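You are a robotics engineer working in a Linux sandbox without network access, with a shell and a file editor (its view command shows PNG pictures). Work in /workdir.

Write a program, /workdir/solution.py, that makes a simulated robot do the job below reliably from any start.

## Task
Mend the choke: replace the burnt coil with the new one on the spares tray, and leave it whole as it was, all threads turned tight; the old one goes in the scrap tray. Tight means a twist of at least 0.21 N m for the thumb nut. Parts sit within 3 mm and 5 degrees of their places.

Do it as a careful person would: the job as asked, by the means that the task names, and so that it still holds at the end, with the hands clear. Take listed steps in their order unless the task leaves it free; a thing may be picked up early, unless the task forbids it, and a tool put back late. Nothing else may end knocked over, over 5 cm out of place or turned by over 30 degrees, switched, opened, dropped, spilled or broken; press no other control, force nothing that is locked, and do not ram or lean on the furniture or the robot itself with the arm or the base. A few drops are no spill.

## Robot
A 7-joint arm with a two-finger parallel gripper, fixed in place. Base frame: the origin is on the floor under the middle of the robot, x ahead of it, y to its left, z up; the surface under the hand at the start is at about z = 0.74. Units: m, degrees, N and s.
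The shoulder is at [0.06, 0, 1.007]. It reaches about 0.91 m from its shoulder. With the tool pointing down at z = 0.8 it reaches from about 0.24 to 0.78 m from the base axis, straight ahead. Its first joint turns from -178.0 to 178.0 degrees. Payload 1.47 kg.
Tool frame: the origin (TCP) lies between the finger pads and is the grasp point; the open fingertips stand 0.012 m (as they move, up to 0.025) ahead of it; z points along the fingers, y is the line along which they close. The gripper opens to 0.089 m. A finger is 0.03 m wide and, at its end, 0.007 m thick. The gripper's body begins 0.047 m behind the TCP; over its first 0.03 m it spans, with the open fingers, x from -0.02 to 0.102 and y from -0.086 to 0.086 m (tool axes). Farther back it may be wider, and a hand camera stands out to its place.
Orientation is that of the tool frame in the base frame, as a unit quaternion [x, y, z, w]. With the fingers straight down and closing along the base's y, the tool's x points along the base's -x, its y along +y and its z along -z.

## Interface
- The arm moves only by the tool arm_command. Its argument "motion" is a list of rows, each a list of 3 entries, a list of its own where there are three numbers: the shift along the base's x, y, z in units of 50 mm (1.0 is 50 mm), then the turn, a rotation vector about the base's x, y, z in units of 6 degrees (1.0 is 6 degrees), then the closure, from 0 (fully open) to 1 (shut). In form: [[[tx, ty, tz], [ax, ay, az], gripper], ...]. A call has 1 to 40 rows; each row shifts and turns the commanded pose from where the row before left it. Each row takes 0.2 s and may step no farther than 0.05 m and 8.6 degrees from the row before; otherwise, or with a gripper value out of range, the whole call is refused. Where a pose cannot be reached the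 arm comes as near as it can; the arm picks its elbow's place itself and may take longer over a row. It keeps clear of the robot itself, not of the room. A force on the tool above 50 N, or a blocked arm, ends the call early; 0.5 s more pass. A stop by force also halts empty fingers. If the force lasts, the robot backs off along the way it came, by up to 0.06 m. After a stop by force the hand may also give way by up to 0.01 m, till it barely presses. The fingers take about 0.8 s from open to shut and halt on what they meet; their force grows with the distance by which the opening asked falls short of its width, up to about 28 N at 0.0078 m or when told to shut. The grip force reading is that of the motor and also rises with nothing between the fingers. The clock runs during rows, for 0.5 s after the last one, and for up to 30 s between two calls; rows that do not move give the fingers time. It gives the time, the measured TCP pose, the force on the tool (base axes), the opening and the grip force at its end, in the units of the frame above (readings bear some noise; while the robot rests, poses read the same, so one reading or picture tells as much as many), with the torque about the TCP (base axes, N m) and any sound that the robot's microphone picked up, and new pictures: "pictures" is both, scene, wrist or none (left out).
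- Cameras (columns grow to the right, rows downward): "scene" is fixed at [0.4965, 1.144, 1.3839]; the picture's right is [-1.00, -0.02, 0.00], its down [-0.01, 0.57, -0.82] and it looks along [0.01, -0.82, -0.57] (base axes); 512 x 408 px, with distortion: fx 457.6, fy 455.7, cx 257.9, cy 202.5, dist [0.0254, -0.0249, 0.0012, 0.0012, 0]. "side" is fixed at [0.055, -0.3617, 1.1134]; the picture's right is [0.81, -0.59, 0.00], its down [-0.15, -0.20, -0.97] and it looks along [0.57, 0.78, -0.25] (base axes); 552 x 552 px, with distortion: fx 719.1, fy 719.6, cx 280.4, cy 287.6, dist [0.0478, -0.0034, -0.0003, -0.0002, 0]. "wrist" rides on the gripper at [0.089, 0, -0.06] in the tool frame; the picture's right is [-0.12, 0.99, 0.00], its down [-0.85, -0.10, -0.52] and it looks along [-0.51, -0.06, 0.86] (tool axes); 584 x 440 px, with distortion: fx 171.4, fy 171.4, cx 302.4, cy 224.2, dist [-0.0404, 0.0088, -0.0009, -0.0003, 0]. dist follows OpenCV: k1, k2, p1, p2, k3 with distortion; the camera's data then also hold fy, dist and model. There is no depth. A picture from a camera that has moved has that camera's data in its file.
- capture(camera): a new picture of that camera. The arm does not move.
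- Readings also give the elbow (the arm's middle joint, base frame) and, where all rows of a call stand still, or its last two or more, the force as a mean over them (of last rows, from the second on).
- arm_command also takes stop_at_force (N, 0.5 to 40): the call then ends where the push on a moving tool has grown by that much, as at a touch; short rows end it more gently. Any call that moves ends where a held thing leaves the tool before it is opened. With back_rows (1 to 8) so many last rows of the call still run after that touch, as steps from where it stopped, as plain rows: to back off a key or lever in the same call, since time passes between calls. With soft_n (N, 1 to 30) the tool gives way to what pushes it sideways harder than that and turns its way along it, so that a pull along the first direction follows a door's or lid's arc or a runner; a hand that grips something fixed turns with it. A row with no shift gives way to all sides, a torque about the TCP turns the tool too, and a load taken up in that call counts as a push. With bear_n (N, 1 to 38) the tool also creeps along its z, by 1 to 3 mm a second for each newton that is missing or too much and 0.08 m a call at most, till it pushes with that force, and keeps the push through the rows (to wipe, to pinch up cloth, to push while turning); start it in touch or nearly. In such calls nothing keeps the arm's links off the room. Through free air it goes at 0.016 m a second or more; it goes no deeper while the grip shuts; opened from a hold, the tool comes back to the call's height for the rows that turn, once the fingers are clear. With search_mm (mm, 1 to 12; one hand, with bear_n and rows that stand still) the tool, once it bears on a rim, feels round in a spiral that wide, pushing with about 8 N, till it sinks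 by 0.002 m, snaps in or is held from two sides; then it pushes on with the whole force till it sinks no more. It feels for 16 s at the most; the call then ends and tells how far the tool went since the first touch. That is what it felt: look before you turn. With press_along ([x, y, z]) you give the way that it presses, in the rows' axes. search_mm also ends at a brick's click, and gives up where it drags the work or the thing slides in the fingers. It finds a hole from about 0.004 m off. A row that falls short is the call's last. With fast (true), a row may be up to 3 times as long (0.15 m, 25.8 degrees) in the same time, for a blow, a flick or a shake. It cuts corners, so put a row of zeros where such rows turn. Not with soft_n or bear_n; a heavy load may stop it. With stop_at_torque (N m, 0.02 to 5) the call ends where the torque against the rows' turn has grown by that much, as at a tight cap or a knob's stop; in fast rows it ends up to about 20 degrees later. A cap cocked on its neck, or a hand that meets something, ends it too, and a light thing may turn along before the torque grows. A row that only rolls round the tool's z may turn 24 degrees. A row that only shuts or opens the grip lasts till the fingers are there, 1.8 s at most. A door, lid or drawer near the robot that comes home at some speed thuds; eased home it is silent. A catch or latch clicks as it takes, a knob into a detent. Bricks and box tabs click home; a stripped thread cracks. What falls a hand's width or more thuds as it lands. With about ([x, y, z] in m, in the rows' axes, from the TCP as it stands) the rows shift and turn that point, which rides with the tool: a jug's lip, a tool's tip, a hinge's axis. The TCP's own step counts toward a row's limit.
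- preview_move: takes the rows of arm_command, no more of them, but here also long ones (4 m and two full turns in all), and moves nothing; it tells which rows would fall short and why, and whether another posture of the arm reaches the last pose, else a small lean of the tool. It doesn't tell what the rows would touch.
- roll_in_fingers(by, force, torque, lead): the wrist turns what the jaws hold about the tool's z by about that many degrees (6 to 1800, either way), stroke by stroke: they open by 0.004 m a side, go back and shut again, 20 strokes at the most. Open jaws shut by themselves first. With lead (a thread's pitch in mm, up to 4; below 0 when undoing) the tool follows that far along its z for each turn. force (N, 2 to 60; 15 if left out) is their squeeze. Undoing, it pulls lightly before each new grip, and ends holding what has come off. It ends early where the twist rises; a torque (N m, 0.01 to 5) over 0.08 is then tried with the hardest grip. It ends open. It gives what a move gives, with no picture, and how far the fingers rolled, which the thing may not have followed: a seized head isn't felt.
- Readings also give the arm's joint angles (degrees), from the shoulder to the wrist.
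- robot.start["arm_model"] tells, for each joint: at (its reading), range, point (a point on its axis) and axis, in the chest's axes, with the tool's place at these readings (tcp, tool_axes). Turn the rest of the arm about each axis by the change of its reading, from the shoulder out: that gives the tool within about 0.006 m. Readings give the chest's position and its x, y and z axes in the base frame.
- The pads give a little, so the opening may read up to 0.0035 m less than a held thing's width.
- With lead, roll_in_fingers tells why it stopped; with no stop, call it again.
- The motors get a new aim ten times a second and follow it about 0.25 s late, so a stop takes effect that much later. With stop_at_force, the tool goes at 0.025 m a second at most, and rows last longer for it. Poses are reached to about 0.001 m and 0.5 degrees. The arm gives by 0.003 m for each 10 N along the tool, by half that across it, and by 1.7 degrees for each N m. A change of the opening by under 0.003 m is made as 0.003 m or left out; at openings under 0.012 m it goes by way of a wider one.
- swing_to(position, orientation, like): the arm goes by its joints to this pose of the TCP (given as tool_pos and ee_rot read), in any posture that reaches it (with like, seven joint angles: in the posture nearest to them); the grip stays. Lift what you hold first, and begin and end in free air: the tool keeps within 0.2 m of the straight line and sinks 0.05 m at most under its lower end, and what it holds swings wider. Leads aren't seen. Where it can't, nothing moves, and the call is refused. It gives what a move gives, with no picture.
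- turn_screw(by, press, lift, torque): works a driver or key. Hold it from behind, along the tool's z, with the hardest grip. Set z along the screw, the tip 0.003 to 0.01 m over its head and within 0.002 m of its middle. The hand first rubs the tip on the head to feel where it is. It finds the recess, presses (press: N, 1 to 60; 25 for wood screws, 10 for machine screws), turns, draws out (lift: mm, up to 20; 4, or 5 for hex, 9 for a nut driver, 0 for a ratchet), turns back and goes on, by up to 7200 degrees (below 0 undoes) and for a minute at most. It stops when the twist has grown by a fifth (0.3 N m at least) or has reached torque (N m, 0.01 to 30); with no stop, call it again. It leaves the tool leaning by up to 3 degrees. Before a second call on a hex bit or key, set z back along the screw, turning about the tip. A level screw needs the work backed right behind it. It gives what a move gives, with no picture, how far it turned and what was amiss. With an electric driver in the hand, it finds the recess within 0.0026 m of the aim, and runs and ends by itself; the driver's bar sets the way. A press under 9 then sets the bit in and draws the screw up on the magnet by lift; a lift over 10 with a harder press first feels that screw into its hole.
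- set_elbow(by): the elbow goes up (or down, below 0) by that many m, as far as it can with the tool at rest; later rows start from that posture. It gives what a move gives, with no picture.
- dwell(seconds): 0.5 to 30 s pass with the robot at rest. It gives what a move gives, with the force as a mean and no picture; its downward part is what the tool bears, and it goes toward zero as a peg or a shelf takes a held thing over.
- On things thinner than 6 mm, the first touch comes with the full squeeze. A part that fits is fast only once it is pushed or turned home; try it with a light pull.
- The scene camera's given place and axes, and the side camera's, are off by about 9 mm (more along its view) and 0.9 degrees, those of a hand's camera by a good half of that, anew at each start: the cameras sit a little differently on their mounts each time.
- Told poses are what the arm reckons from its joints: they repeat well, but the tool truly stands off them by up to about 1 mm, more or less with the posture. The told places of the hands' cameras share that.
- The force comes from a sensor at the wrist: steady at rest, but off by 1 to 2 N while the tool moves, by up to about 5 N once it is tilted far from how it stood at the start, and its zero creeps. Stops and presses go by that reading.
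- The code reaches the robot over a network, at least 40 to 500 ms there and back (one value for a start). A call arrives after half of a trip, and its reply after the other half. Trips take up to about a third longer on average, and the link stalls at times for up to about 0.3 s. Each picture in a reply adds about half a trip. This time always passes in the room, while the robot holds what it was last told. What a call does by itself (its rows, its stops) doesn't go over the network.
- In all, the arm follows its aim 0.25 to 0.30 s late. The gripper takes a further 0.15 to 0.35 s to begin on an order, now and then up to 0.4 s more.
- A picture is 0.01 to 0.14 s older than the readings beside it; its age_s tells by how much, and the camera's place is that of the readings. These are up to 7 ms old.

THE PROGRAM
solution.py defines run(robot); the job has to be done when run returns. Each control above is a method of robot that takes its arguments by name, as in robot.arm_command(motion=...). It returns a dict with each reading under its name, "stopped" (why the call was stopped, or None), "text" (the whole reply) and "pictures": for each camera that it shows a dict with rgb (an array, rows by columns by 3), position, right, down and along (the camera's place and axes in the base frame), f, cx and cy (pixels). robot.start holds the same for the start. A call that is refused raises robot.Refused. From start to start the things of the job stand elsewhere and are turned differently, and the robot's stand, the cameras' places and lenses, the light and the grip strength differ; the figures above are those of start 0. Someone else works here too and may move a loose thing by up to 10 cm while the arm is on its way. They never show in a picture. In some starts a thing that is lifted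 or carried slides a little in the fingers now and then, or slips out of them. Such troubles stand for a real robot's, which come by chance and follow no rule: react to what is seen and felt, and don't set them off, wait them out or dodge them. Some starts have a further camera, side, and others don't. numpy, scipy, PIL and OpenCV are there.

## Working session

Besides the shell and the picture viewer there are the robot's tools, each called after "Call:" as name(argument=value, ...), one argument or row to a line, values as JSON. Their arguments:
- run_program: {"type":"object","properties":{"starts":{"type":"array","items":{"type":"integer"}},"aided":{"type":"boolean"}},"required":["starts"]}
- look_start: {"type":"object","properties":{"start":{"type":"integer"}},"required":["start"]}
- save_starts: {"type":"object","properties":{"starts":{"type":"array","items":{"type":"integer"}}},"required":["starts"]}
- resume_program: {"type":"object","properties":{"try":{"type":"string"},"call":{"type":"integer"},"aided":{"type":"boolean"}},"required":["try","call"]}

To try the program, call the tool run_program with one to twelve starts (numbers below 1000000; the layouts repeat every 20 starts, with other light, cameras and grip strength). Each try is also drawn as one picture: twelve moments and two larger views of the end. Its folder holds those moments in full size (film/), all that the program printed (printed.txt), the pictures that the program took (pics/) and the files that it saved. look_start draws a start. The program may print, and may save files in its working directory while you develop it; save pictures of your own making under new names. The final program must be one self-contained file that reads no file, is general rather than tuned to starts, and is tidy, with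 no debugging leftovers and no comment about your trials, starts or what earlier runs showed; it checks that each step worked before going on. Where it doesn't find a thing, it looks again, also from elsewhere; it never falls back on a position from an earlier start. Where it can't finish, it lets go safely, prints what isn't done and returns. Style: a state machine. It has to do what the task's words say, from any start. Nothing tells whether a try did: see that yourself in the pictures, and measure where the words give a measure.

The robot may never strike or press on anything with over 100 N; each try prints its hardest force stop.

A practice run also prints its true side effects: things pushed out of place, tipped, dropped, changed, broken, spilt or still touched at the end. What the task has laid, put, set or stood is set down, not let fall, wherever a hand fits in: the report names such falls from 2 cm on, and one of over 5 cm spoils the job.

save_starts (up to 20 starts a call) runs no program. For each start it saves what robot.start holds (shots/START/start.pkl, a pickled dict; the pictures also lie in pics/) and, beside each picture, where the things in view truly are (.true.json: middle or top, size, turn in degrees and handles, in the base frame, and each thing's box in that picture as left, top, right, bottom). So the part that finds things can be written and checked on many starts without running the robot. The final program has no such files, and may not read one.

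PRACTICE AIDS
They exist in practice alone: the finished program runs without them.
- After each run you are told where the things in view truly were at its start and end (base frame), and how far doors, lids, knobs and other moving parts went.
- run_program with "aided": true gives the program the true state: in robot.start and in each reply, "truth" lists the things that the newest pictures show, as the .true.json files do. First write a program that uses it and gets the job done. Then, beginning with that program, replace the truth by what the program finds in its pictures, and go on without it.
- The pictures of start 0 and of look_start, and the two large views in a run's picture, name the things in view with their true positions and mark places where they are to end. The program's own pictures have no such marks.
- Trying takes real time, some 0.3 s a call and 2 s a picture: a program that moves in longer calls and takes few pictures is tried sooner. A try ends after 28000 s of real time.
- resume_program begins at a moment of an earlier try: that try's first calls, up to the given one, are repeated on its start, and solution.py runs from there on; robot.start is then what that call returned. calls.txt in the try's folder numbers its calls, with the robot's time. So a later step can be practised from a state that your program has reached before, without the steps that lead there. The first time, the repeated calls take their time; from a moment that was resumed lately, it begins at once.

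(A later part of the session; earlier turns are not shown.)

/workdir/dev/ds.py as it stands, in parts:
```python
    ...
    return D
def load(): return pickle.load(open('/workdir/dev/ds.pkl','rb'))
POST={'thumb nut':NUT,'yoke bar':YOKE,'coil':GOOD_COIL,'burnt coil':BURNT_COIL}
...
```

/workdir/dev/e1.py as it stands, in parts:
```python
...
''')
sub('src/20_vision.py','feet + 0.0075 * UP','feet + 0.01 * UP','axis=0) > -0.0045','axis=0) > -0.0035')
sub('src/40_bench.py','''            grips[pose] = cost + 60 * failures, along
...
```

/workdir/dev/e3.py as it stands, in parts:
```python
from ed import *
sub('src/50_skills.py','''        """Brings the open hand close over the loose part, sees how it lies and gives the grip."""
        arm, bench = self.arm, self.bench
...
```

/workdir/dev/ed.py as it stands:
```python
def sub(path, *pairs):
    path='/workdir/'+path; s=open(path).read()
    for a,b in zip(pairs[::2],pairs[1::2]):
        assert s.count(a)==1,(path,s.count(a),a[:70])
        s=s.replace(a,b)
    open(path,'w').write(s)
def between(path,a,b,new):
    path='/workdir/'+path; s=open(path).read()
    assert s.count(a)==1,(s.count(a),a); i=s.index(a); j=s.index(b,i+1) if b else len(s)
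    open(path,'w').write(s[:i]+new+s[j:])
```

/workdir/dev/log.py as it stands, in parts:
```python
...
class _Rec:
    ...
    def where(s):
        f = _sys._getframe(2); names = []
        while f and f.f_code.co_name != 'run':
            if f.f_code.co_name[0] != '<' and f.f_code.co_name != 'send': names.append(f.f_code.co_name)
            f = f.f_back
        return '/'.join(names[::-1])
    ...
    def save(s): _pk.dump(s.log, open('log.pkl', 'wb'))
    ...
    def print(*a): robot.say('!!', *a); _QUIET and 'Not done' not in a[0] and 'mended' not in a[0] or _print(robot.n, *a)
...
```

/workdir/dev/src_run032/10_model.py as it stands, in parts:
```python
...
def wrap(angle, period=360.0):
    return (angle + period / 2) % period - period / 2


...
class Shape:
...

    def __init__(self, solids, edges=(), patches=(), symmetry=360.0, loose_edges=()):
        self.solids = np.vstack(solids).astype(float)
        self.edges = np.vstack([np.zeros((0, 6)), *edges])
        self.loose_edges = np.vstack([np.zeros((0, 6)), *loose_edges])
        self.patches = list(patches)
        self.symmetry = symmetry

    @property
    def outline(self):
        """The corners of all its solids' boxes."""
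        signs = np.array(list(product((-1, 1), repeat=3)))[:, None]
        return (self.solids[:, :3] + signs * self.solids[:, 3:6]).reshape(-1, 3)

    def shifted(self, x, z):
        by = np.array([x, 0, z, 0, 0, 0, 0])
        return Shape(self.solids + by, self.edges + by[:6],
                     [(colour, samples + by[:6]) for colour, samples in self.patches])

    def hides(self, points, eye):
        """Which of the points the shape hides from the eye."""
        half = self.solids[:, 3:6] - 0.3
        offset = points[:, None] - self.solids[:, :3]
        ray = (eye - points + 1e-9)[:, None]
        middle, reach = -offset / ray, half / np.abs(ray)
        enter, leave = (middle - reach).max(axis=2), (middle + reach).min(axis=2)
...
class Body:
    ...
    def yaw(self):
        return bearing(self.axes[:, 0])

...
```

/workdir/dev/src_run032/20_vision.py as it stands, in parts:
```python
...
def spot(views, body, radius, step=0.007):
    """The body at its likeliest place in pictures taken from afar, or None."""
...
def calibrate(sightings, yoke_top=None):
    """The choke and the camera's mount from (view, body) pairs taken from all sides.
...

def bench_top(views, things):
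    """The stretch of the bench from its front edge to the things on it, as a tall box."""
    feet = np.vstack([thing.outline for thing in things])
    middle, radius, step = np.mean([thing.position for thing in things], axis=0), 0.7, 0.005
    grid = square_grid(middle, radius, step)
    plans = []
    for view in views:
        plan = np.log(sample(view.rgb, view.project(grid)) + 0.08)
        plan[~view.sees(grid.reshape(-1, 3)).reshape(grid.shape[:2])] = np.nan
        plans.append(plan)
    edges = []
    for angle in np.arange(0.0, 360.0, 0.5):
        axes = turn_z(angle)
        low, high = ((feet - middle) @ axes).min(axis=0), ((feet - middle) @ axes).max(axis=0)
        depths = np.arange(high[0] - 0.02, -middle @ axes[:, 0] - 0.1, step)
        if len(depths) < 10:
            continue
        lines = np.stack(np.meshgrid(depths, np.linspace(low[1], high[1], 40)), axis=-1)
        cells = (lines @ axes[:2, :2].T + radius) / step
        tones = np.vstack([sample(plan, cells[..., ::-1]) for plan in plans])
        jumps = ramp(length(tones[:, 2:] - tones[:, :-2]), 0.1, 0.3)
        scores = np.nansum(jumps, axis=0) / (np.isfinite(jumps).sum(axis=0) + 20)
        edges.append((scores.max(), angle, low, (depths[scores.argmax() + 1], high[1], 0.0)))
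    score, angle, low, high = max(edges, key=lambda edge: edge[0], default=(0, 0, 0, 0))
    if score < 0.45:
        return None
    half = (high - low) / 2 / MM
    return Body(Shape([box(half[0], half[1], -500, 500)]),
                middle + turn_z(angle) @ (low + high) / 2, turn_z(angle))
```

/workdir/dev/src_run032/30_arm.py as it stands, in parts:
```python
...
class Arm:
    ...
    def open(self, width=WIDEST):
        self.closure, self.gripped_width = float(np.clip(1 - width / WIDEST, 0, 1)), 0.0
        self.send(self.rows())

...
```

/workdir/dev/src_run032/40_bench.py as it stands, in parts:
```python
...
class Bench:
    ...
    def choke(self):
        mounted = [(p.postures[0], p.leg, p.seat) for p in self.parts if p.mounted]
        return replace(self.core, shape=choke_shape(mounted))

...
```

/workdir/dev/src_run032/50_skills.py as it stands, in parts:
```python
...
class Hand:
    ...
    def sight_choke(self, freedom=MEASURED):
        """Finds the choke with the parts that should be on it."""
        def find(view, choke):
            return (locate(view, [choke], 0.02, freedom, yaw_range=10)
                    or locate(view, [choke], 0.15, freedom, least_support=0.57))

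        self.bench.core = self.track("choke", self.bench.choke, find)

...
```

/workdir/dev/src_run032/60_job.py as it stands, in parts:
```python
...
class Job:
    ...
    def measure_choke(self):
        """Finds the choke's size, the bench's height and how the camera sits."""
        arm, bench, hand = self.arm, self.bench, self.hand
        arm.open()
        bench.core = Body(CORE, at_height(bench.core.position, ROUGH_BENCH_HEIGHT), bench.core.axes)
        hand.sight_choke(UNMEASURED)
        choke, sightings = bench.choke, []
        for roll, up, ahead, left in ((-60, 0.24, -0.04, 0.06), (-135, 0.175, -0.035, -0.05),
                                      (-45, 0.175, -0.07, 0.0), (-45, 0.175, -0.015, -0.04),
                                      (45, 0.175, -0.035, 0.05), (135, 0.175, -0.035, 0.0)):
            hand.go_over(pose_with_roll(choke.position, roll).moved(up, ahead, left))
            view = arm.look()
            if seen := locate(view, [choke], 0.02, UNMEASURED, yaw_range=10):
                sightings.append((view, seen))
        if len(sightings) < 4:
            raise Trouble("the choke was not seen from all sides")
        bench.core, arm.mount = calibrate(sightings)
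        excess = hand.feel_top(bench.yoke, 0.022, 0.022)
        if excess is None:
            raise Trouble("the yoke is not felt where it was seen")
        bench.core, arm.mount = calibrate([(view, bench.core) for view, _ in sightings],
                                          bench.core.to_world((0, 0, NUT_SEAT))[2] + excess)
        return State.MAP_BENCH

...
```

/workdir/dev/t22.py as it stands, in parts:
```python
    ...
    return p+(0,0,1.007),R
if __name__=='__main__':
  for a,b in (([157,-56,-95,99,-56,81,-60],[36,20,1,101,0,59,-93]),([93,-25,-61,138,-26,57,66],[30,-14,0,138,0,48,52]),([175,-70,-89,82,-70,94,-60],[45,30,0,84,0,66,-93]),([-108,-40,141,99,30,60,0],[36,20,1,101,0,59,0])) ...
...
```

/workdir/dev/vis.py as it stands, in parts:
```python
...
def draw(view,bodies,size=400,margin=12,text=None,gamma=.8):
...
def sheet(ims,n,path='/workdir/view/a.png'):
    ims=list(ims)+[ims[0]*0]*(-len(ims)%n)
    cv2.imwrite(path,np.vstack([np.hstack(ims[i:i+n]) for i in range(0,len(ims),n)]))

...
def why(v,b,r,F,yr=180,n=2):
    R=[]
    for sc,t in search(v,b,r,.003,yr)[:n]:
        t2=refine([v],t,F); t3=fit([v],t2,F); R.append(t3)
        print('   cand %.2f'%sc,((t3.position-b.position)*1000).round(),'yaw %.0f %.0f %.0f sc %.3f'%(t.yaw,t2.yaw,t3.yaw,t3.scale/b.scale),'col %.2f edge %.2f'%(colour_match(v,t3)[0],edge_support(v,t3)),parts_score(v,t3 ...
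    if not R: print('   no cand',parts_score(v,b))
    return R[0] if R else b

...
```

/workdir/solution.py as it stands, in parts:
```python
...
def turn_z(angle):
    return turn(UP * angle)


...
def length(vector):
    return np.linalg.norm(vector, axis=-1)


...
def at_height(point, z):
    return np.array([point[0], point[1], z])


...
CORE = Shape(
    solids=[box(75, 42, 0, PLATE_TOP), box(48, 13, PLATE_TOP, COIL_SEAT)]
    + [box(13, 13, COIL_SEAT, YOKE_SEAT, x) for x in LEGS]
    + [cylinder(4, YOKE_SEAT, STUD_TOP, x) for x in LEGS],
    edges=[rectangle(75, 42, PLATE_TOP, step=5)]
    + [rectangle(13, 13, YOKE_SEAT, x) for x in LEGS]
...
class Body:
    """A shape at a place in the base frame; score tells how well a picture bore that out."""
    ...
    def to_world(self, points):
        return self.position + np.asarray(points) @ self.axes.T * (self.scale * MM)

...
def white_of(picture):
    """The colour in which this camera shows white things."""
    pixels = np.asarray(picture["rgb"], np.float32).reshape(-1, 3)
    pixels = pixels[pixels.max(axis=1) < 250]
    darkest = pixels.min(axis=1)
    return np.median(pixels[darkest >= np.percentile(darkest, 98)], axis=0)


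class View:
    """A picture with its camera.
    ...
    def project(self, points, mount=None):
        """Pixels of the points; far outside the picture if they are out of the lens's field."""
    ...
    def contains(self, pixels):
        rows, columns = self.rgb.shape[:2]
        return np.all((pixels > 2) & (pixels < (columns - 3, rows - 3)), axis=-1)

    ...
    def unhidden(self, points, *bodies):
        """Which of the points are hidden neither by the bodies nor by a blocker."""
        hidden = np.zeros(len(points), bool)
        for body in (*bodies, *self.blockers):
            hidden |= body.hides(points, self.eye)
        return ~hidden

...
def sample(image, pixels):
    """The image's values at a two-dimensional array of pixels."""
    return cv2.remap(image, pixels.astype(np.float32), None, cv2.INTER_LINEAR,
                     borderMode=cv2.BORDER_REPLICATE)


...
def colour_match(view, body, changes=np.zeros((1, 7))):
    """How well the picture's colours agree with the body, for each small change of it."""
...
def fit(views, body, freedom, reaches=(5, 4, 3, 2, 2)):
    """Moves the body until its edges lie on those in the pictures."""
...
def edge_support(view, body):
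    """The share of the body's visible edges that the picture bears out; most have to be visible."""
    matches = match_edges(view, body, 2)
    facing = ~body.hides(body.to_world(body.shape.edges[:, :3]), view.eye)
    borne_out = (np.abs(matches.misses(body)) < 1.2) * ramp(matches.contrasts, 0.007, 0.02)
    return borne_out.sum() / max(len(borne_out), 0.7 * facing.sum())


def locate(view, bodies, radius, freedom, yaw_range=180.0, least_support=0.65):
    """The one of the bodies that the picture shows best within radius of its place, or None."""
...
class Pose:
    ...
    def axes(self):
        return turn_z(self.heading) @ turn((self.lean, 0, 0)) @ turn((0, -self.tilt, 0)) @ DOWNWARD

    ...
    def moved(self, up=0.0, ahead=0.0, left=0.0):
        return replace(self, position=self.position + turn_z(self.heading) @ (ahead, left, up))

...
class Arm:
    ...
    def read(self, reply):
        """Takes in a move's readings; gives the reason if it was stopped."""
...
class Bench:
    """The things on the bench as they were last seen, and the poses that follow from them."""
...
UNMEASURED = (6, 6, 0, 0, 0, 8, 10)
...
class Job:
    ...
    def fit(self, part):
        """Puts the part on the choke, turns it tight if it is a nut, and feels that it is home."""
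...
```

```bash
cd /workdir && cat dev/t24.py | head -40; cat runs/034_start2022/pics/012_wrist.json; echo; cat dev/log.py | cut -c1-220; ls runs/034_start2022/pics | grep wrist.png | tr '\n' ' ' | sed 's/_wrist.png//g'
```

```text
"""feelers per thread_on, strokes per nut, swings for J1, peak force"""
import sys,re,glob
for d in sorted(glob.glob(f'/workdir/runs/{int(sys.argv[1]):03d}_start*')):
    T=open(d+'/trace.txt').read(); c=lambda p:len(re.findall(p,T))
    F=max(sum(float(x)**2 for x in m.split(','))**.5 for m in re.findall(r' F\[(.*?)\]',T))
    print(d.split('start')[-1],'feel',[c(k+r'/fit/thread_on/tare') for k in ('coil','yoke','nuts')],'strokes',c('unscrew/spin'),c('screw_down/spin'),'none',c(r'CHOKE r\S+ NONE'),c(r'r0.015 NONE'),'F%.0f'%F,end=' | ')
{"position": [0.4418, 0.3986, 0.9681], "right": [0.7309, 0.6815, 0.0357], "down": [0.5581, -0.6269, 0.5437], "along": [0.393, -0.3774, -0.8385], "f": 291.8, "cx": 295.7, "cy": 215.1, "fy": 291.7, "dist": [-0.0987, 0.0026, 0.0009, -0.0003, 0], "model": "radial", "age_s": 0.047}


# ------------------------------------------------ DEV ONLY
import pickle as _pk, time as _time, traceback as _tb, sys as _sys
np.set_printoptions(precision=4, suppress=True, linewidth=220)
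def _plain(b): return None if b is None else (b.position, b.axes, b.scale)
def _name(b):
    if b is None: return None
    for n in ('NUT', 'YOKE', 'GOOD_COIL', 'BURNT_COIL'):
        if b.shape in globals()[n]: return f'{n}[{globals()[n].index(b.shape)}]'
    return 'CHOKE'
class _Rec:
    def __init__(s, robot):
        s._r = robot; s.Refused = robot.Refused; s.start = robot.start; s.n = 0; s.job = None
        s.last = robot.start; s.log = [s.strip(dict(robot.start, tag='start', n=0))]; s.f = open('trace.txt', 'w')
    def strip(s, d):
        d['pictures'] = {c: {k: v for k, v in p.items() if k != 'rgb'} for c, p in d['pictures'].items()}; return d
    def say(s, *a): s.f.write(' '.join(map(str, a)) + '\n'); s.f.flush()
    def where(s):
        f = _sys._getframe(2); names = []
        while f and f.f_code.co_name != 'run':
            if f.f_code.co_name[0] != '<' and f.f_code.co_name != 'send': names.append(f.f_code.co_name)
            f = f.f_back
        return '/'.join(names[::-1])
    def __getattr__(s, name):
        f = getattr(s._r, name)
        def g(**k):
            o = f(**k); s.n += 1; tag = s.where()
            if 'tool_pos' in o:
                s.last = o
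                R = Rotation.from_quat(o['ee_rot']).as_matrix()
                kk = ','.join(f'{a[-6:]}={b}' for a, b in k.items() if a not in ('motion', 'position', 'like', 'orientation'))
                s.say(f"#{s.n} t{o['clock']} {tag} {len(k.get('motion', []))} {kk} p{o['tool_pos']} h{wrap(bearing(R[:, 1]) + 90):.1f} t{np.degrees(np.arcsin(R[2, 0])):.1f},{np.degrees(np.arcsin(R[2, 1])):.1f} j{o['joint
            if o.get('pictures'):
                d = {a: s.last[a] for a in ('tool_pos', 'ee_rot', 'grip_width', 'clock', 'joint angles')}
                d.update(o); d['tag'] = tag; d['n'] = s.n; j = s.job
                d.update(mount=j.arm.mount, core=_plain(j.bench.core), parts=[(p.mounted, _plain(p.body)) for p in j.bench.parts],
                         held=j.hand.held and j.bench.parts.index(j.hand.held), hold=_plain(j.hand.hold), holdname=_name(j.hand.hold), names=[_name(p.body) for p in j.bench.parts],
                         others=[_plain(b) for b in (j.bench.scrap_tray, j.bench.spares_tray, j.bench.leaflet)])
                s.say(f'#{s.n} PICTURE {len(s.log)} {tag}'); s.log.append(s.strip(d))
            return o
        return g
    def save(s): _pk.dump(s.log, open('log.pkl', 'wb'))
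_QUIET = False; _JOB = [None]
def _wrap(robot): return robot
def run(robot):
    global locate, calibrate, print
    robot = _Rec(_wrap(robot)); _locate, _calibrate, _print = locate, calibrate, __builtins__['print'] if isinstance(__builtins__, dict) else __builtins__.print
    def print(*a): robot.say('!!', *a); _QUIET and 'Not done' not in a[0] and 'mended' not in a[0] or _print(robot.n, *a)
    def locate(view, bodies, radius, *a, **k):
        if not bodies: return None
        t = _time.process_time(); b = _locate(view, bodies, radius, *a, **k); body = bodies[0]
        robot.log[-1].setdefault('found', []).append(([(_name(x), _plain(x)) for x in bodies], radius, a, _name(b), _plain(b)))
        robot.say(f'    locate {_name(b or body)} r{radius}', 'NONE' if b is None else f'{b.position} yaw {b.yaw:.1f} sc {b.scale:.3f} moved {((b.position - body.position) * 1000).round(1)} col {colour_match(view, b)[0]:
        return b
    def calibrate(*a):
        b, m = _calibrate(*a); robot.say(f'    calibrate {b.position} yaw {b.yaw:.1f} sc {b.scale:.3f} mount {m.round(2)}'); return b, m
    try:
        robot.job = _JOB[0] = Job(robot); robot.job.run()
    except Exception: _print(_tb.format_exc()[-80:]); robot.say(_tb.format_exc())
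    finally: robot.save()
000 003 005 008 012 014 017 019 022 025 027 034 036 039 041 044 047 049 056 058 061 063 066 068 071 077 079 082 084 086 089 091 098 100 102 105 107 109 112 118 120 122 125 127 129 132 138 140 142 144 147 149 151 157 159 162 164 166 168 171 
```

```bash
cd /workdir && python -c "
from PIL import Image
import glob
fs=sorted(glob.glob('runs/034_start2022/pics/*_wrist.png'))[3:9]
print(fs)
W=Image.new('RGB',(584*3,440*2))
for i,f in enumerate(fs): W.paste(Image.open(f),(584*(i%3),440*(i//3)))
W.resize((1400,703)).save('/tmp/m.png')"
```

```text
['runs/034_start2022/pics/008_wrist.png', 'runs/034_start2022/pics/012_wrist.png', 'runs/034_start2022/pics/014_wrist.png', 'runs/034_start2022/pics/017_wrist.png', 'runs/034_start2022/pics/019_wrist.png', 'runs/034_start2022/pics/022_wrist.png']
```

View /tmp/m.png

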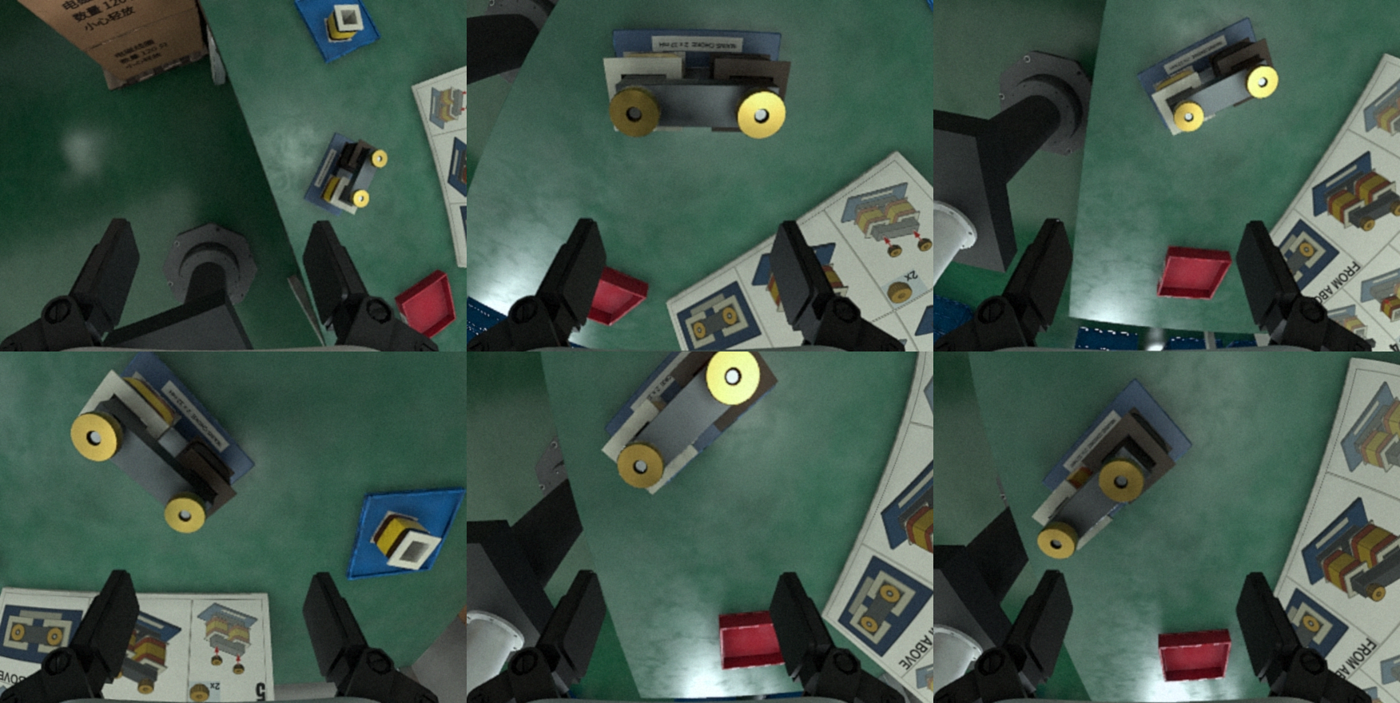

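```bash
cd /workdir && cat > dev/t25.py <<'E'
import json,sys,numpy as np
from PIL import Image
exec(open('/workdir/solution.py').read())
np.set_printoptions(precision=2,suppress=True,linewidth=200)
D='/workdir/runs/034_start2022/pics/'
def pic(n):
    p=json.load(open(D+f'{n:03d}_wrist.json')); p['rgb']=np.array(Image.open(D+f'{n:03d}_wrist.png').convert('RGB')); return p
white=white_of(pic(0)); print('white',white,[white_of(pic(n)) for n in (3,5,8,12,14,17)])
b=Bench(); b.core=Body(CORE,np.array([.466,.372,.748]),turn_z(41),.965)
ch=b.choke
def parts(view,body):
    out=[]
    for c,s in body.shape.patches:
        P=body.to_world(s[:,:3]); N=s[:,3:]@body.axes.T
        vis=(((view.eye-P)*N).sum(1)>.33*length(view.eye-P))&view.unhidden(P,body)
        if vis.sum()>=3:
            px=view.project(P[vis])[None]
            out.append(f"{c}:{np.where(view.contains(px),sample(view.colours[c],px),.4).mean():.2f}")
    return ' '.join(out)
if __name__=='__main__':
  for n in (12,14,17,19,22,25,27):
    v=View(pic(n),white)
    t=fit([v],ch,(6,6,0,0,0,8,10),(8,6,5,4,3,2,2))
    l=locate(v,[replace(ch,position=at_height(ch.position,.74),scale=1.0)],.02,UNMEASURED,yaw_range=10)
    print(n,t.position*1000,round(t.yaw,1),round(t.scale,3),'col %.2f edge %.2f'%(colour_match(v,t)[0],edge_support(v,t)),parts(v,t),'| locate',l and (round(l.score,2),round(l.scale,3)))
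E
python dev/t25.py
```

```text
white [200. 210. 195.] [array([188., 196., 182.], dtype=float32), array([176., 185., 171.], dtype=float32), array([165., 173., 160.], dtype=float32), array([174., 185., 172.], dtype=float32), array([184., 195., 181.], dtype=float32), array([170., 178., 165.], dtype=float32)]
12 [468.77 371.55 748.  ] 40.0 0.931 col 0.71 edge 0.63 brass:1.00 brass:1.00 steel:0.41 white:0.79 ashen:0.55 blue:1.00 bench:0.82 | locate None
14 [467.86 368.88 748.  ] 41.6 0.936 col 0.76 edge 0.88 brass:1.00 brass:0.97 steel:0.68 white:0.99 ashen:0.61 blue:0.83 bench:0.88 | locate (np.float64(0.67), np.float64(0.962))
17 [468.51 375.52 748.  ] 41.8 0.935 col 0.67 edge 0.65 brass:1.00 brass:1.00 steel:0.64 white:0.64 ashen:0.26 blue:0.91 bench:0.84 | locate (np.float64(0.54), np.float64(0.958))
19 [466.56 369.34 748.  ] 39.2 0.948 col 0.67 edge 0.37 brass:0.81 brass:0.89 steel:0.74 white:0.66 ashen:0.68 blue:0.46 bench:0.79 | locate (np.float64(0.67), np.float64(0.958))
22 [468.39 370.22 748.  ] 41.8 0.967 col 0.64 edge 0.42 brass:0.40 brass:1.00 steel:0.57 white:0.54 ashen:0.48 blue:0.92 bench:0.94 | locate (np.float64(0.56), np.float64(0.959))
25 [463.99 371.95 748.  ] 41.7 0.93 col 0.77 edge 0.86 brass:1.00 brass:1.00 steel:0.71 white:0.91 yellow:0.32 ashen:0.84 blue:0.97 bench:0.94 | locate (np.float64(0.67), np.float64(0.962))
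27 [464.46 374.87 748.  ] 41.5 0.927 col 0.79 edge 0.82 brass:1.00 brass:1.00 steel:0.55 white:0.99 ashen:0.91 blue:0.92 bench:0.92 | locate None
```

View /workdir/runs/034_start2022/pics/000_wrist.png

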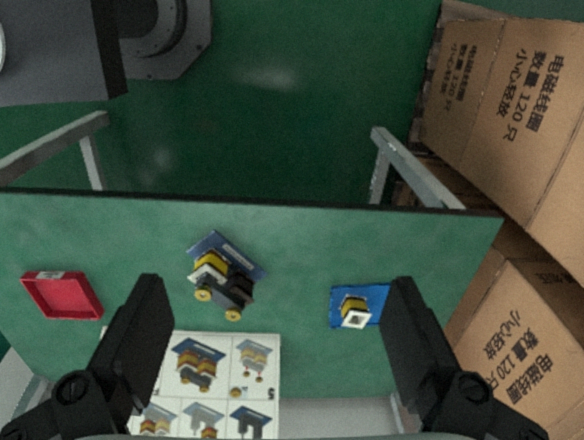

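```bash
cd /workdir && cat > dev/t26.py <<'E'
import sys; sys.path.insert(0,'/workdir/dev')
from t25 import *
def d(t,v=None): return None if t is None else f"{t.position*1000} yaw {t.yaw:.1f} sc {t.scale:.3f} score {t.score:.2f}"+(' col %.2f edge %.2f'%(colour_match(v,t)[0],edge_support(v,t)) if v else '')
b=Bench(); ov=[View(pic(n),white) for n in (3,5,8)]
b.core=spot(ov,b.choke,.95); print('spot',d(b.core))
for ns in ((12,14,17,19,22,25,27),(34,36,39,41,44,47,49),(56,58,61,63,66,68,71)):
    b.core=Body(CORE,at_height(b.core.position,.74),b.core.axes)
    v=View(pic(ns[0]),white); ch=b.choke
    a=locate(v,[ch],.02,UNMEASURED,yaw_range=10); c=a or locate(v,[ch],.15,UNMEASURED,least_support=.57)
    print('first',a is not None,d(c,v)); b.core=c; ch=b.choke
    for n in ns[1:]:
        v=View(pic(n),white); print('  ',n,d(locate(v,[ch],.02,UNMEASURED,yaw_range=10),v))
E
python dev/t26.py
```

```text
white [200. 210. 195.] [array([188., 196., 182.], dtype=float32), array([176., 185., 171.], dtype=float32), array([165., 173., 160.], dtype=float32), array([174., 185., 172.], dtype=float32), array([184., 195., 181.], dtype=float32), array([170., 178., 165.], dtype=float32)]
spot [466.58 367.36 740.  ] yaw 40.2 sc 0.950 score 0.82
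first False [470.86 369.96 740.  ] yaw -138.5 sc 0.958 score 0.48 col 0.55 edge 0.86
   14 None
   17 [471.15 374.35 740.  ] yaw -138.7 sc 0.957 score 0.45 col 0.57 edge 0.79
   19 [468.64 367.62 740.  ] yaw -138.4 sc 0.947 score 0.48 col 0.66 edge 0.73
   22 None
   25 [462.29 370.36 740.  ] yaw -138.1 sc 0.951 score 0.41 col 0.59 edge 0.70
   27 None
first True [470.8  370.11 740.  ] yaw -138.5 sc 0.956 score 0.49 col 0.57 edge 0.86
   36 None
   39 [471.18 374.42 740.  ] yaw -138.7 sc 0.958 score 0.44 col 0.56 edge 0.77
   41 [468.88 367.97 740.  ] yaw -138.4 sc 0.950 score 0.44 col 0.63 edge 0.70
   44 None
   47 None
   49 [464.26 376.97 740.  ] yaw -138.6 sc 0.958 score 0.46 col 0.57 edge 0.81
first True [470.84 369.92 740.  ] yaw -138.4 sc 0.956 score 0.51 col 0.58 edge 0.89
   58 None
   61 [471.42 374.68 740.  ] yaw -139.1 sc 0.954 score 0.47 col 0.58 edge 0.80
   63 [469.27 367.86 740.  ] yaw -138.3 sc 0.950 score 0.46 col 0.63 edge 0.72
   66 None
   68 None
   71 None
```

```bash
cd /workdir; cat dev/moved.py | head -30; nproc; ls runs | cut -c1-3 | uniq -c | tr '\n' ' '
```

```text
# things that moved while not held
import sys; sys.path.insert(0,'dev')
from vis import *
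for run in map(int,sys.argv[1:]):
  for d in sorted(glob.glob(f'runs/{run:03d}_start*')):
    L=pickle.load(open(d+'/log.pkl','rb')); last={}; out=[]
    for i,o in enumerate(L):
        for t in o.get('truth') or []:
            if 'centre' not in t: continue
            n=t['name']
            if n=='coil' and t['centre'][2]>things(L[0],'choke core')[0]['foot_top_z'][0]+.04: continue
            if n in('thumb nut','yoke bar','burnt coil'): continue
            c=np.array(t['centre'])
            if n in last and length(c-last[n][1])>.0025: out.append('%s %d-%d(%s) %.0fmm %.0fdeg'%(n,last[n][0],i,o['tag'].split('/')[0][:9],length(c-last[n][1])*1000,wrap(t['yaw']-last[n][2],90)))
            last[n]=(i,c,t['yaw'])
    print(d[5:],'; '.join(out))
2
      1 002       1 003       1 004       1 005       1 006       1 007       1 008       1 009       1 010       1 011      12 012       4 013      12 014      12 015       1 016      12 017       1 018       1 019       6 020      12 021      12 022      12 023       1 024      12 027      12 028      12 029      12 030       1 031      12 032      12 033      12 034 
```

```bash
cd /workdir && cat > dev/t27.py <<'E'
import sys,glob,pickle,numpy as np
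for d in sorted(glob.glob('runs/0[123]*_start*')):
    try: L=pickle.load(open(d+'/log.pkl','rb'))
    except Exception: continue
    last={}
    for i,o in enumerate(L):
        for t in o.get('truth') or []:
            if 'centre' not in t or t['name'] not in('choke core','scrap tray','spares tray'): continue
            n=t['name']; c=np.array(t['centre'])
            if n in last and np.linalg.norm(c-last[n][0])>.015: print(d[5:],n,round(np.linalg.norm(c-last[n][0])*1000),'mm',round((t['yaw']-last[n][1]+180)%360-180),'deg',o['tag'].split('/')[0],end=' | ')
            last[n]=(c,t['yaw'])
E
python dev/t27.py; echo; grep -n "def \|^class " src/10_model.py | tail -14; ls runs/034_start2013 runs/032_start120; cat runs/034_start2013/printed.txt | head -3 | cut -c1-200
```

```text
017_start34 choke core 23 mm -1 deg recover | 022_start11 choke core 66 mm -15 deg _exercise | 022_start16 spares tray 23 mm 7 deg _exercise | 022_start16 choke core 53 mm -18 deg _exercise | 022_start19 choke core 185 mm 25 deg _exercise | 028_start52 scrap tray 35 mm 17 deg _exercise | 028_start61 scrap tray 60 mm 21 deg _exercise | 028_start61 spares tray 24 mm -16 deg _exercise | 029_start52 scrap tray 17 mm 2 deg _exercise | 029_start54 scrap tray 16 mm 4 deg _exercise | 029_start60 scrap tray 29 mm 7 deg _exercise | 032_start105 scrap tray 19 mm 0 deg remove_nuts | 
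254:def tray_shape(colour, half, height):
266:def leaflet_shape():
268:    def strip(colour, left, right):
280:def choke_shape(mounted):
312:class Body:
321:    def yaw(self):
325:    def outline(self):
328:    def to_world(self, points):
331:    def to_local(self, points):
334:    def changed(self, by):
339:    def hides(self, points, eye):
342:    def distance(self, points):
346:def tip_ahead(opening):
351:def hand_body(position, axes, opening):
runs/032_start120:
calls.txt
film
film.png
log.pkl
pics
printed.txt
solution.py
trace.txt

runs/034_start2013:
calls.txt
film
film.png
pics
printed.txt
solution.py
The choke is mended.
```

```bash
cd /workdir && python - <<'E'
import sys; sys.path.insert(0,'dev')
from ed import *
sub('src/10_model.py','''    def to_world(self, points):
''','''    @property
    def both_ways_round(self):
        return [self, replace(self, axes=turn_z(180) @ self.axes)]

    def facing(self, yaw):
        """This body that way round which is nearer to the yaw."""
        return min(self.both_ways_round, key=lambda body: abs(wrap(body.yaw - yaw)))

    def to_world(self, points):
''')
sub('src/50_skills.py','''        """Finds the choke with the parts that should be on it."""
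        def find(view, choke):
            return (locate(view, [choke], 0.02, freedom, yaw_range=10)
                    or locate(view, [choke], 0.15, freedom, least_support=0.57))
''','''        """Finds the choke with the parts that should be on it, and keeps its ends apart."""
        def find(view, choke):
            seen = (locate(view, [choke], 0.02, freedom, yaw_range=10)
                    or locate(view, [choke], 0.15, freedom, least_support=0.57))
            return seen and seen.facing(choke.yaw)
''')
sub('src/20_vision.py','''def bench_top(views, things):
''','''def right_way_round(views, body):
    """The body that way round which the colours in all the pictures bear out best."""
    return max(body.both_ways_round,
               key=lambda way: sum(colour_match(view, way)[0] for view in views))


def bench_top(views, things):
''')
sub('src/60_job.py','''        """Finds the choke's size, the bench's height and how the camera sits."""
''','''        """Finds the choke's size and its burnt end, the bench's height and how the camera sits."""
''','''            if seen := locate(view, [choke], 0.02, UNMEASURED, yaw_range=10):
                sightings.append((view, seen))
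''','''            if seen := locate(view, choke.both_ways_round, 0.02, UNMEASURED, yaw_range=10):
                sightings.append((view, seen.facing(choke.yaw)))
''','''        bench.core, arm.mount = calibrate(sightings)
''','''        choke, arm.mount = calibrate(sightings)
        views = [view for view, _ in sightings]
        bench.core = right_way_round(views, choke)
''','''calibrate([(view, bench.core) for view, _ in sightings],''','''calibrate([(view, bench.core) for view in views],''')
E
dev/mk.sh final; cat dev/vis.py | cut -c1-200 | head -40
```

```text
1698 solution.py
import os; os.environ["OMP_NUM_THREADS"]=os.environ["OPENBLAS_NUM_THREADS"]="1"
import sys,pickle,glob,time,types
sys.path.insert(0,'/workdir/dev')
_m=types.ModuleType('sol'); sys.modules['sol']=_m
exec(compile(''.join(open(f).read() for f in sorted(glob.glob('/workdir/src/*.py'))),'sol','exec'),_m.__dict__)
from sol import *
np.set_printoptions(precision=4,suppress=True,linewidth=200)
WHOLE=choke_shape([(NUT[0],-35,100),(NUT[0],35,100),(YOKE[0],0,82),(GOOD_COIL[0],-35,30),(BURNT_COIL[0],35,30)])
def wview(o,mount=None):
    mount=o.get('mount',np.zeros(6)) if mount is None else mount
    return View(o['pictures']['wrist'],o['white'],mount,[hand_body(np.array(o['tool_pos']),Rotation.from_quat(o['ee_rot']).as_matrix(),o['grip_width'])])
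def draw(view,bodies,size=400,margin=12,text=None,gamma=.8):
    if not isinstance(bodies,list): bodies=[bodies]
    P=[]
    for b in bodies:
        e=np.vstack([b.shape.edges,b.shape.loose_edges])
        if not len(e): e=np.vstack([p for c,p in b.shape.patches])
        w=b.to_world(e[:,:3]); P.append(view.project(w[view.sees(w,b)]))
    P=np.vstack(P)
    if not len(P): P=np.array([[0,0],[500,400.]])
    c=(P.min(0)+P.max(0))/2; h=(P.max(0)-P.min(0)).max()/2+margin; k=size/2/h
    M=np.array([[k,0,size/2-k*c[0]],[0,k,size/2-k*c[1]]])
    im=cv2.warpAffine(np.clip(view.rgb[...,::-1]**gamma*230,0,255).astype(np.uint8),M,(size,size),flags=cv2.INTER_CUBIC)
    for p in P: cv2.circle(im,tuple(np.round((p*k+M[:,2])*16).astype(int).tolist()),14,(255,0,255),-1,cv2.LINE_AA,4)
    if text: cv2.putText(im,text,(3,16),0,.5,(0,255,255),1)
    return im
def sheet(ims,n,path='/workdir/view/a.png'):
    ims=list(ims)+[ims[0]*0]*(-len(ims)%n)
    cv2.imwrite(path,np.vstack([np.hstack(ims[i:i+n]) for i in range(0,len(ims),n)]))

def logs(run,s):
    L=pickle.load(open(f'/workdir/runs/{run:03d}_start{s}/log.pkl','rb'))
    if 'rgb' not in L[0]['pictures']['wrist']:
        for c in ('wrist','scene','side'):
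            for o,f in zip([o for o in L if c in o['pictures']],sorted(glob.glob(f'/workdir/runs/{run:03d}_start{s}/pics/*_{c}.png'),key=lambda f:int(f.split('/')[-1].split('_')[0]))):
                o['pictures'][c]['rgb']=cv2.imread(f)[...,::-1]
    w=white_of(L[0]['pictures']['wrist'])
    for o in L: o['white']=w
    return L
def things(o,name):
```

```bash
cd /workdir && cat > dev/t28.py <<'E'
import sys,json; sys.path.insert(0,'/workdir/dev')
from vis import *
from multiprocessing import Pool
def one(d):
    fs=sorted(glob.glob(d+'/pics/*_wrist.png'),key=lambda f:int(f.split('/')[-1].split('_')[0]))[:20]
    P=[dict(json.load(open(f[:-3]+'json')),rgb=cv2.imread(f)[...,::-1]) for f in fs]
    w=white_of(P[0]); k=next(i for i,p in enumerate(P) if i and p['position'][2]<1.05)
    b=Bench(); b.core=spot([View(p,w) for p in P[1:k]],b.choke,.95); y0=b.core.yaw
    b.core=Body(CORE,at_height(b.core.position,.74),b.core.axes); ch=b.choke; v=View(P[k],w)
    a=locate(v,[ch],.02,UNMEASURED,yaw_range=10); s=a or locate(v,[ch],.15,UNMEASURED,least_support=.57)
    if not s: return d[-9:]+' first none'
    out=d[-9:]+('' if a else ' WIDE')
    ch=s.facing(y0+180); S=[]   # begun the wrong way round on purpose
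    for p in P[k+1:k+7]:
        v=View(p,w)
        if seen:=locate(v,ch.both_ways_round,.02,UNMEASURED,yaw_range=10): S.append((v,seen.facing(ch.yaw)))
    c,m=calibrate(S); V=[v for v,_ in S]; r=right_way_round(V,c)
    A,B=[np.array([colour_match(v,x)[0] for v in V]) for x in r.both_ways_round]
    return out+' n%d d%.0f %.2f/%.2f min%.2f'%(len(S),wrap(r.yaw-y0),A.mean(),B.mean(),(A-B).min())
ds=[d for r in sys.argv[1:] for d in sorted(glob.glob(f'/workdir/runs/{r}_start*'))]
with Pool(2) as p:
    for x in p.imap(one,ds): print(x.replace('start',''),end=' | ',flush=True)
E
time python dev/t28.py 034 033 032 030 023
```

```text
2013 n6 d0 0.75/0.45 min0.12 | 2014 n6 d1 0.79/0.52 min0.16 | 2015 n6 d-0 0.78/0.50 min0.19 | 2016 n6 d1 0.73/0.56 min0.09 | 2017 n5 d-1 0.79/0.48 min0.23 | 2018 n6 d-1 0.74/0.46 min0.22 | 2019 n5 d1 0.74/0.57 min0.10 | 2020 n6 d-1 0.76/0.51 min0.13 | 2021 n6 d2 0.79/0.51 min0.20 | 2022 WIDE n5 d1 0.74/0.58 min0.11 | 2023 n6 d4 0.76/0.56 min0.13 | 2024 n4 d2 0.78/0.49 min0.22 | 2001 n6 d-1 0.80/0.51 min0.22 | 2002 n6 d-1 0.67/0.56 min0.03 | 2003 n6 d2 0.76/0.54 min0.19 | 2004 n6 d-1 0.69/0.53 min0.01 | 2005 n6 d1 0.73/0.49 min0.10 | 2006 n6 d1 0.78/0.48 min0.17 | 2007 n6 d1 0.77/0.52 min0.12 | 2008 n6 d-3 0.73/0.52 min0.10 | 2009 n6 d-2 0.75/0.54 min0.11 | 2010 n6 d0 0.74/0.57 min0.11 | 2011 n6 d0 0.79/0.55 min0.16 | 2012 n6 d1 0.74/0.54 min0.09 | _102 n6 d1 0.69/0.58 min0.04 | _104 n6 d0 0.74/0.48 min0.12 | _105 n6 d-1 0.77/0.47 min0.23 | _112 n6 d1 0.73/0.56 min0.10 | _113 n6 d2 0.79/0.49 min0.13 | _114 n6 d-1 0.78/0.53 min0.15 | _115 WIDE n6 d-1 0.75/0.54 min0.16 | _116 n6 d-1 0.76/0.52 min0.15 | _117 n6 d-1 0.77/0.50 min0.16 | _118 n6 d-0 0.76/0.53 min0.18 | _119 n6 d1 0.77/0.53 min0.16 | _120 n6 d0 0.76/0.50 min0.16 | _100 n6 d1 0.80/0.48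 min0.24 | _101 n6 d0 0.80/0.49 min0.24 | _102 n6 d-0 0.70/0.57 min0.05 | _103 n6 d2 0.74/0.55 min0.11 | _104 n6 d0 0.73/0.51 min0.05 | _105 n6 d-1 0.77/0.49 min0.21 | _106 n6 d1 0.76/0.49 min0.18 | _107 n5 d2 0.76/0.54 min0.10 | _108 n6 d-0 0.78/0.49 min0.14 | _109 n6 d-0 0.80/0.47 min0.25 | _110 n6 d-0 0.74/0.49 min0.15 | _111 n6 d1 0.77/0.51 min0.18 | 3_40 n5 d1 0.79/0.50 min0.21 | 3_41 first none | 3_42 n6 d-0 0.75/0.57 min0.12 | 3_43 n6 d2 0.78/0.55 min0.14 | 3_44 n6 d-1 0.77/0.51 min0.14 | 3_45 n5 d1 0.81/0.45 min0.26 | 3_46 n5 d3 0.76/0.52 min0.16 | 3_47 n6 d1 0.76/0.53 min0.15 | 3_48 n6 d-1 0.76/0.50 min0.14 | 3_49 n6 d-1 0.77/0.52 min0.18 | 3_50 n6 d-1 0.77/0.52 min0.16 | 3_51 n6 d0 0.79/0.46 min0.23 | 
real	3m52.211s
user	7m28.929s
sys	0m2.559s
```

```bash
cd /workdir && cat > dev/t29.py <<'E'
import sys,json; sys.path.insert(0,'/workdir/dev')
from vis import *
ims=[]
for d in ('034_start2024','034_start2022','034_start2017','034_start2019','030_start107'):
    fs=sorted(glob.glob('/workdir/runs/'+d+'/pics/*_wrist.png'),key=lambda f:int(f.split('/')[-1].split('_')[0]))[:20]
    P=[dict(json.load(open(f[:-3]+'json')),rgb=cv2.imread(f)[...,::-1]) for f in fs]
    w=white_of(P[0]); k=next(i for i,p in enumerate(P) if i and p['position'][2]<1.05)
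    b=Bench(); b.core=spot([View(p,w) for p in P[1:k]],b.choke,.95); y0=b.core.yaw
    b.core=Body(CORE,at_height(b.core.position,.74),b.core.axes); ch=b.choke; v=View(P[k],w)
    ch=(locate(v,[ch],.02,UNMEASURED,yaw_range=10) or locate(v,[ch],.15,UNMEASURED,least_support=.57)).facing(y0)
    S=[];N=[]
    for i,p in enumerate(P[k+1:k+7]):
        v=View(p,w); s=locate(v,ch.both_ways_round,.02,UNMEASURED,yaw_range=10)
        S.append((v,s.facing(ch.yaw))) if s else N.append((i,v))
    c,m=calibrate(S)
    for i,v in N:
        v.mount=m; t='%s #%d f%.0f col %.2f edge %.2f'%(d[-4:],i,v.focus[0],colour_match(v,c)[0],edge_support(v,c)); print(t,'z',c.position[2].round(3),m.round(1))
        ims.append(draw(v,c,330,text=t))
sheet(ims,3,'/tmp/a.png')
E
python dev/t29.py
```

```text
2024 #1 f232 col 0.81 edge 0.88 z 0.742 [ 0.6  3.5  1.9 -0.5  0.8 -0.3]
2024 #3 f232 col 0.84 edge 0.88 z 0.742 [ 0.6  3.5  1.9 -0.5  0.8 -0.3]
2022 #5 f292 col 0.79 edge 0.84 z 0.738 [-0.8 -4.1 -1.9  0.2 -0.4  0. ]
2017 #1 f184 col 0.79 edge 0.68 z 0.746 [-2.1 -3.3  2.7  0.1  0.5  0.5]
2019 #1 f201 col 0.66 edge 0.73 z 0.734 [ 3.8 -0.2 -1.4  0.   0.3  0.1]
t107 #5 f268 col 0.69 edge 0.82 z 0.727 [-3.6 -2.2  0.9 -0.2  0.2 -0.3]
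```

View /tmp/a.png

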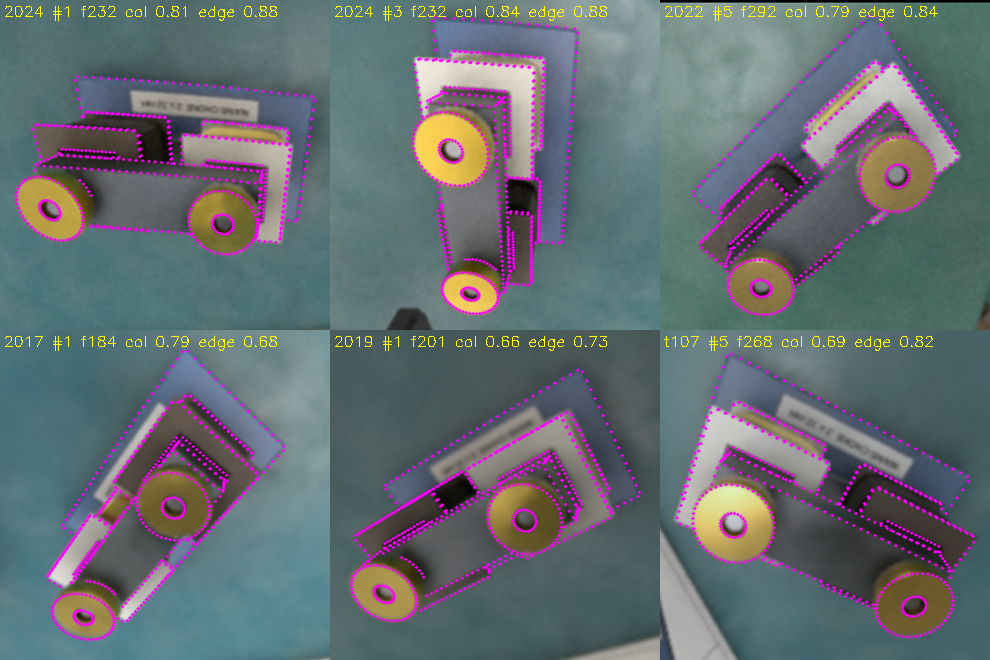

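```bash
cd /workdir && python - <<'E'
import sys; sys.path.insert(0,'dev')
from ed import *
sub('src/60_job.py','''        """Finds the choke's size and its burnt end, the bench's height and how the camera sits."""
''','''        """Finds the choke's size and its burnt end, the bench's height and how the camera sits.

        After a setback it looks from a little higher.
        """
''','''        choke, sightings = bench.choke, []
''','''        choke, sightings, rise = bench.choke, [], 0.01 * self.setbacks.count(self.step)
''','''.moved(up, ahead, left))
            view''','''.moved(up + rise, ahead, left))
            view''')
E
dev/mk.sh final; diff runs/034_start2022/solution.py solution.py; awk 'length>100' solution.py | wc -l
```

```text
1701 solution.py
327a328,335
>     @property
>     def both_ways_round(self):
>         return [self, replace(self, axes=turn_z(180) @ self.axes)]
> 
>     def facing(self, yaw):
>         """This body that way round which is nearer to the yaw."""
>         return min(self.both_ways_round, key=lambda body: abs(wrap(body.yaw - yaw)))
> 
670a679,684
> def right_way_round(views, body):
>     """The body that way round which the colours in all the pictures bear out best."""
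>     return max(body.both_ways_round,
>                key=lambda way: sum(colour_match(view, way)[0] for view in views))
> 
> 
1204c1218
<         """Finds the choke with the parts that should be on it."""
---
>         """Finds the choke with the parts that should be on it, and keeps its ends apart."""
1206c1220
<             return (locate(view, [choke], 0.02, freedom, yaw_range=10)
---
>             seen = (locate(view, [choke], 0.02, freedom, yaw_range=10)
1207a1222
>             return seen and seen.facing(choke.yaw)
1541c1556,1559
<         """Finds the choke's size, the bench's height and how the camera sits."""
---
>         """Finds the choke's size and its burnt end, the bench's height and how the camera sits.
> 
>         After a setback it looks from a little higher.
>         """
1546c1564
<         choke, sightings = bench.choke, []
---
>         choke, sightings, rise = bench.choke, [], 0.01 * self.setbacks.count(self.step)
1550c1568
<             hand.go_over(pose_with_roll(choke.position, roll).moved(up, ahead, left))
---
>             hand.go_over(pose_with_roll(choke.position, roll).moved(up + rise, ahead, left))
1552,1553c1570,1571
<             if seen := locate(view, [choke], 0.02, UNMEASURED, yaw_range=10):
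<                 sightings.append((view, seen))
---
>             if seen := locate(view, choke.both_ways_round, 0.02, UNMEASURED, yaw_range=10):
>                 sightings.append((view, seen.facing(choke.yaw)))
1556c1574,1576
<         bench.core, arm.mount = calibrate(sightings)
---
>         choke, arm.mount = calibrate(sightings)
>         views = [view for view, _ in sightings]
>         bench.core = right_way_round(views, choke)
1560c1580
<         bench.core, arm.mount = calibrate([(view, bench.core) for view, _ in sightings],
---
>         bench.core, arm.mount = calibrate([(view, bench.core) for view in views],
0
```

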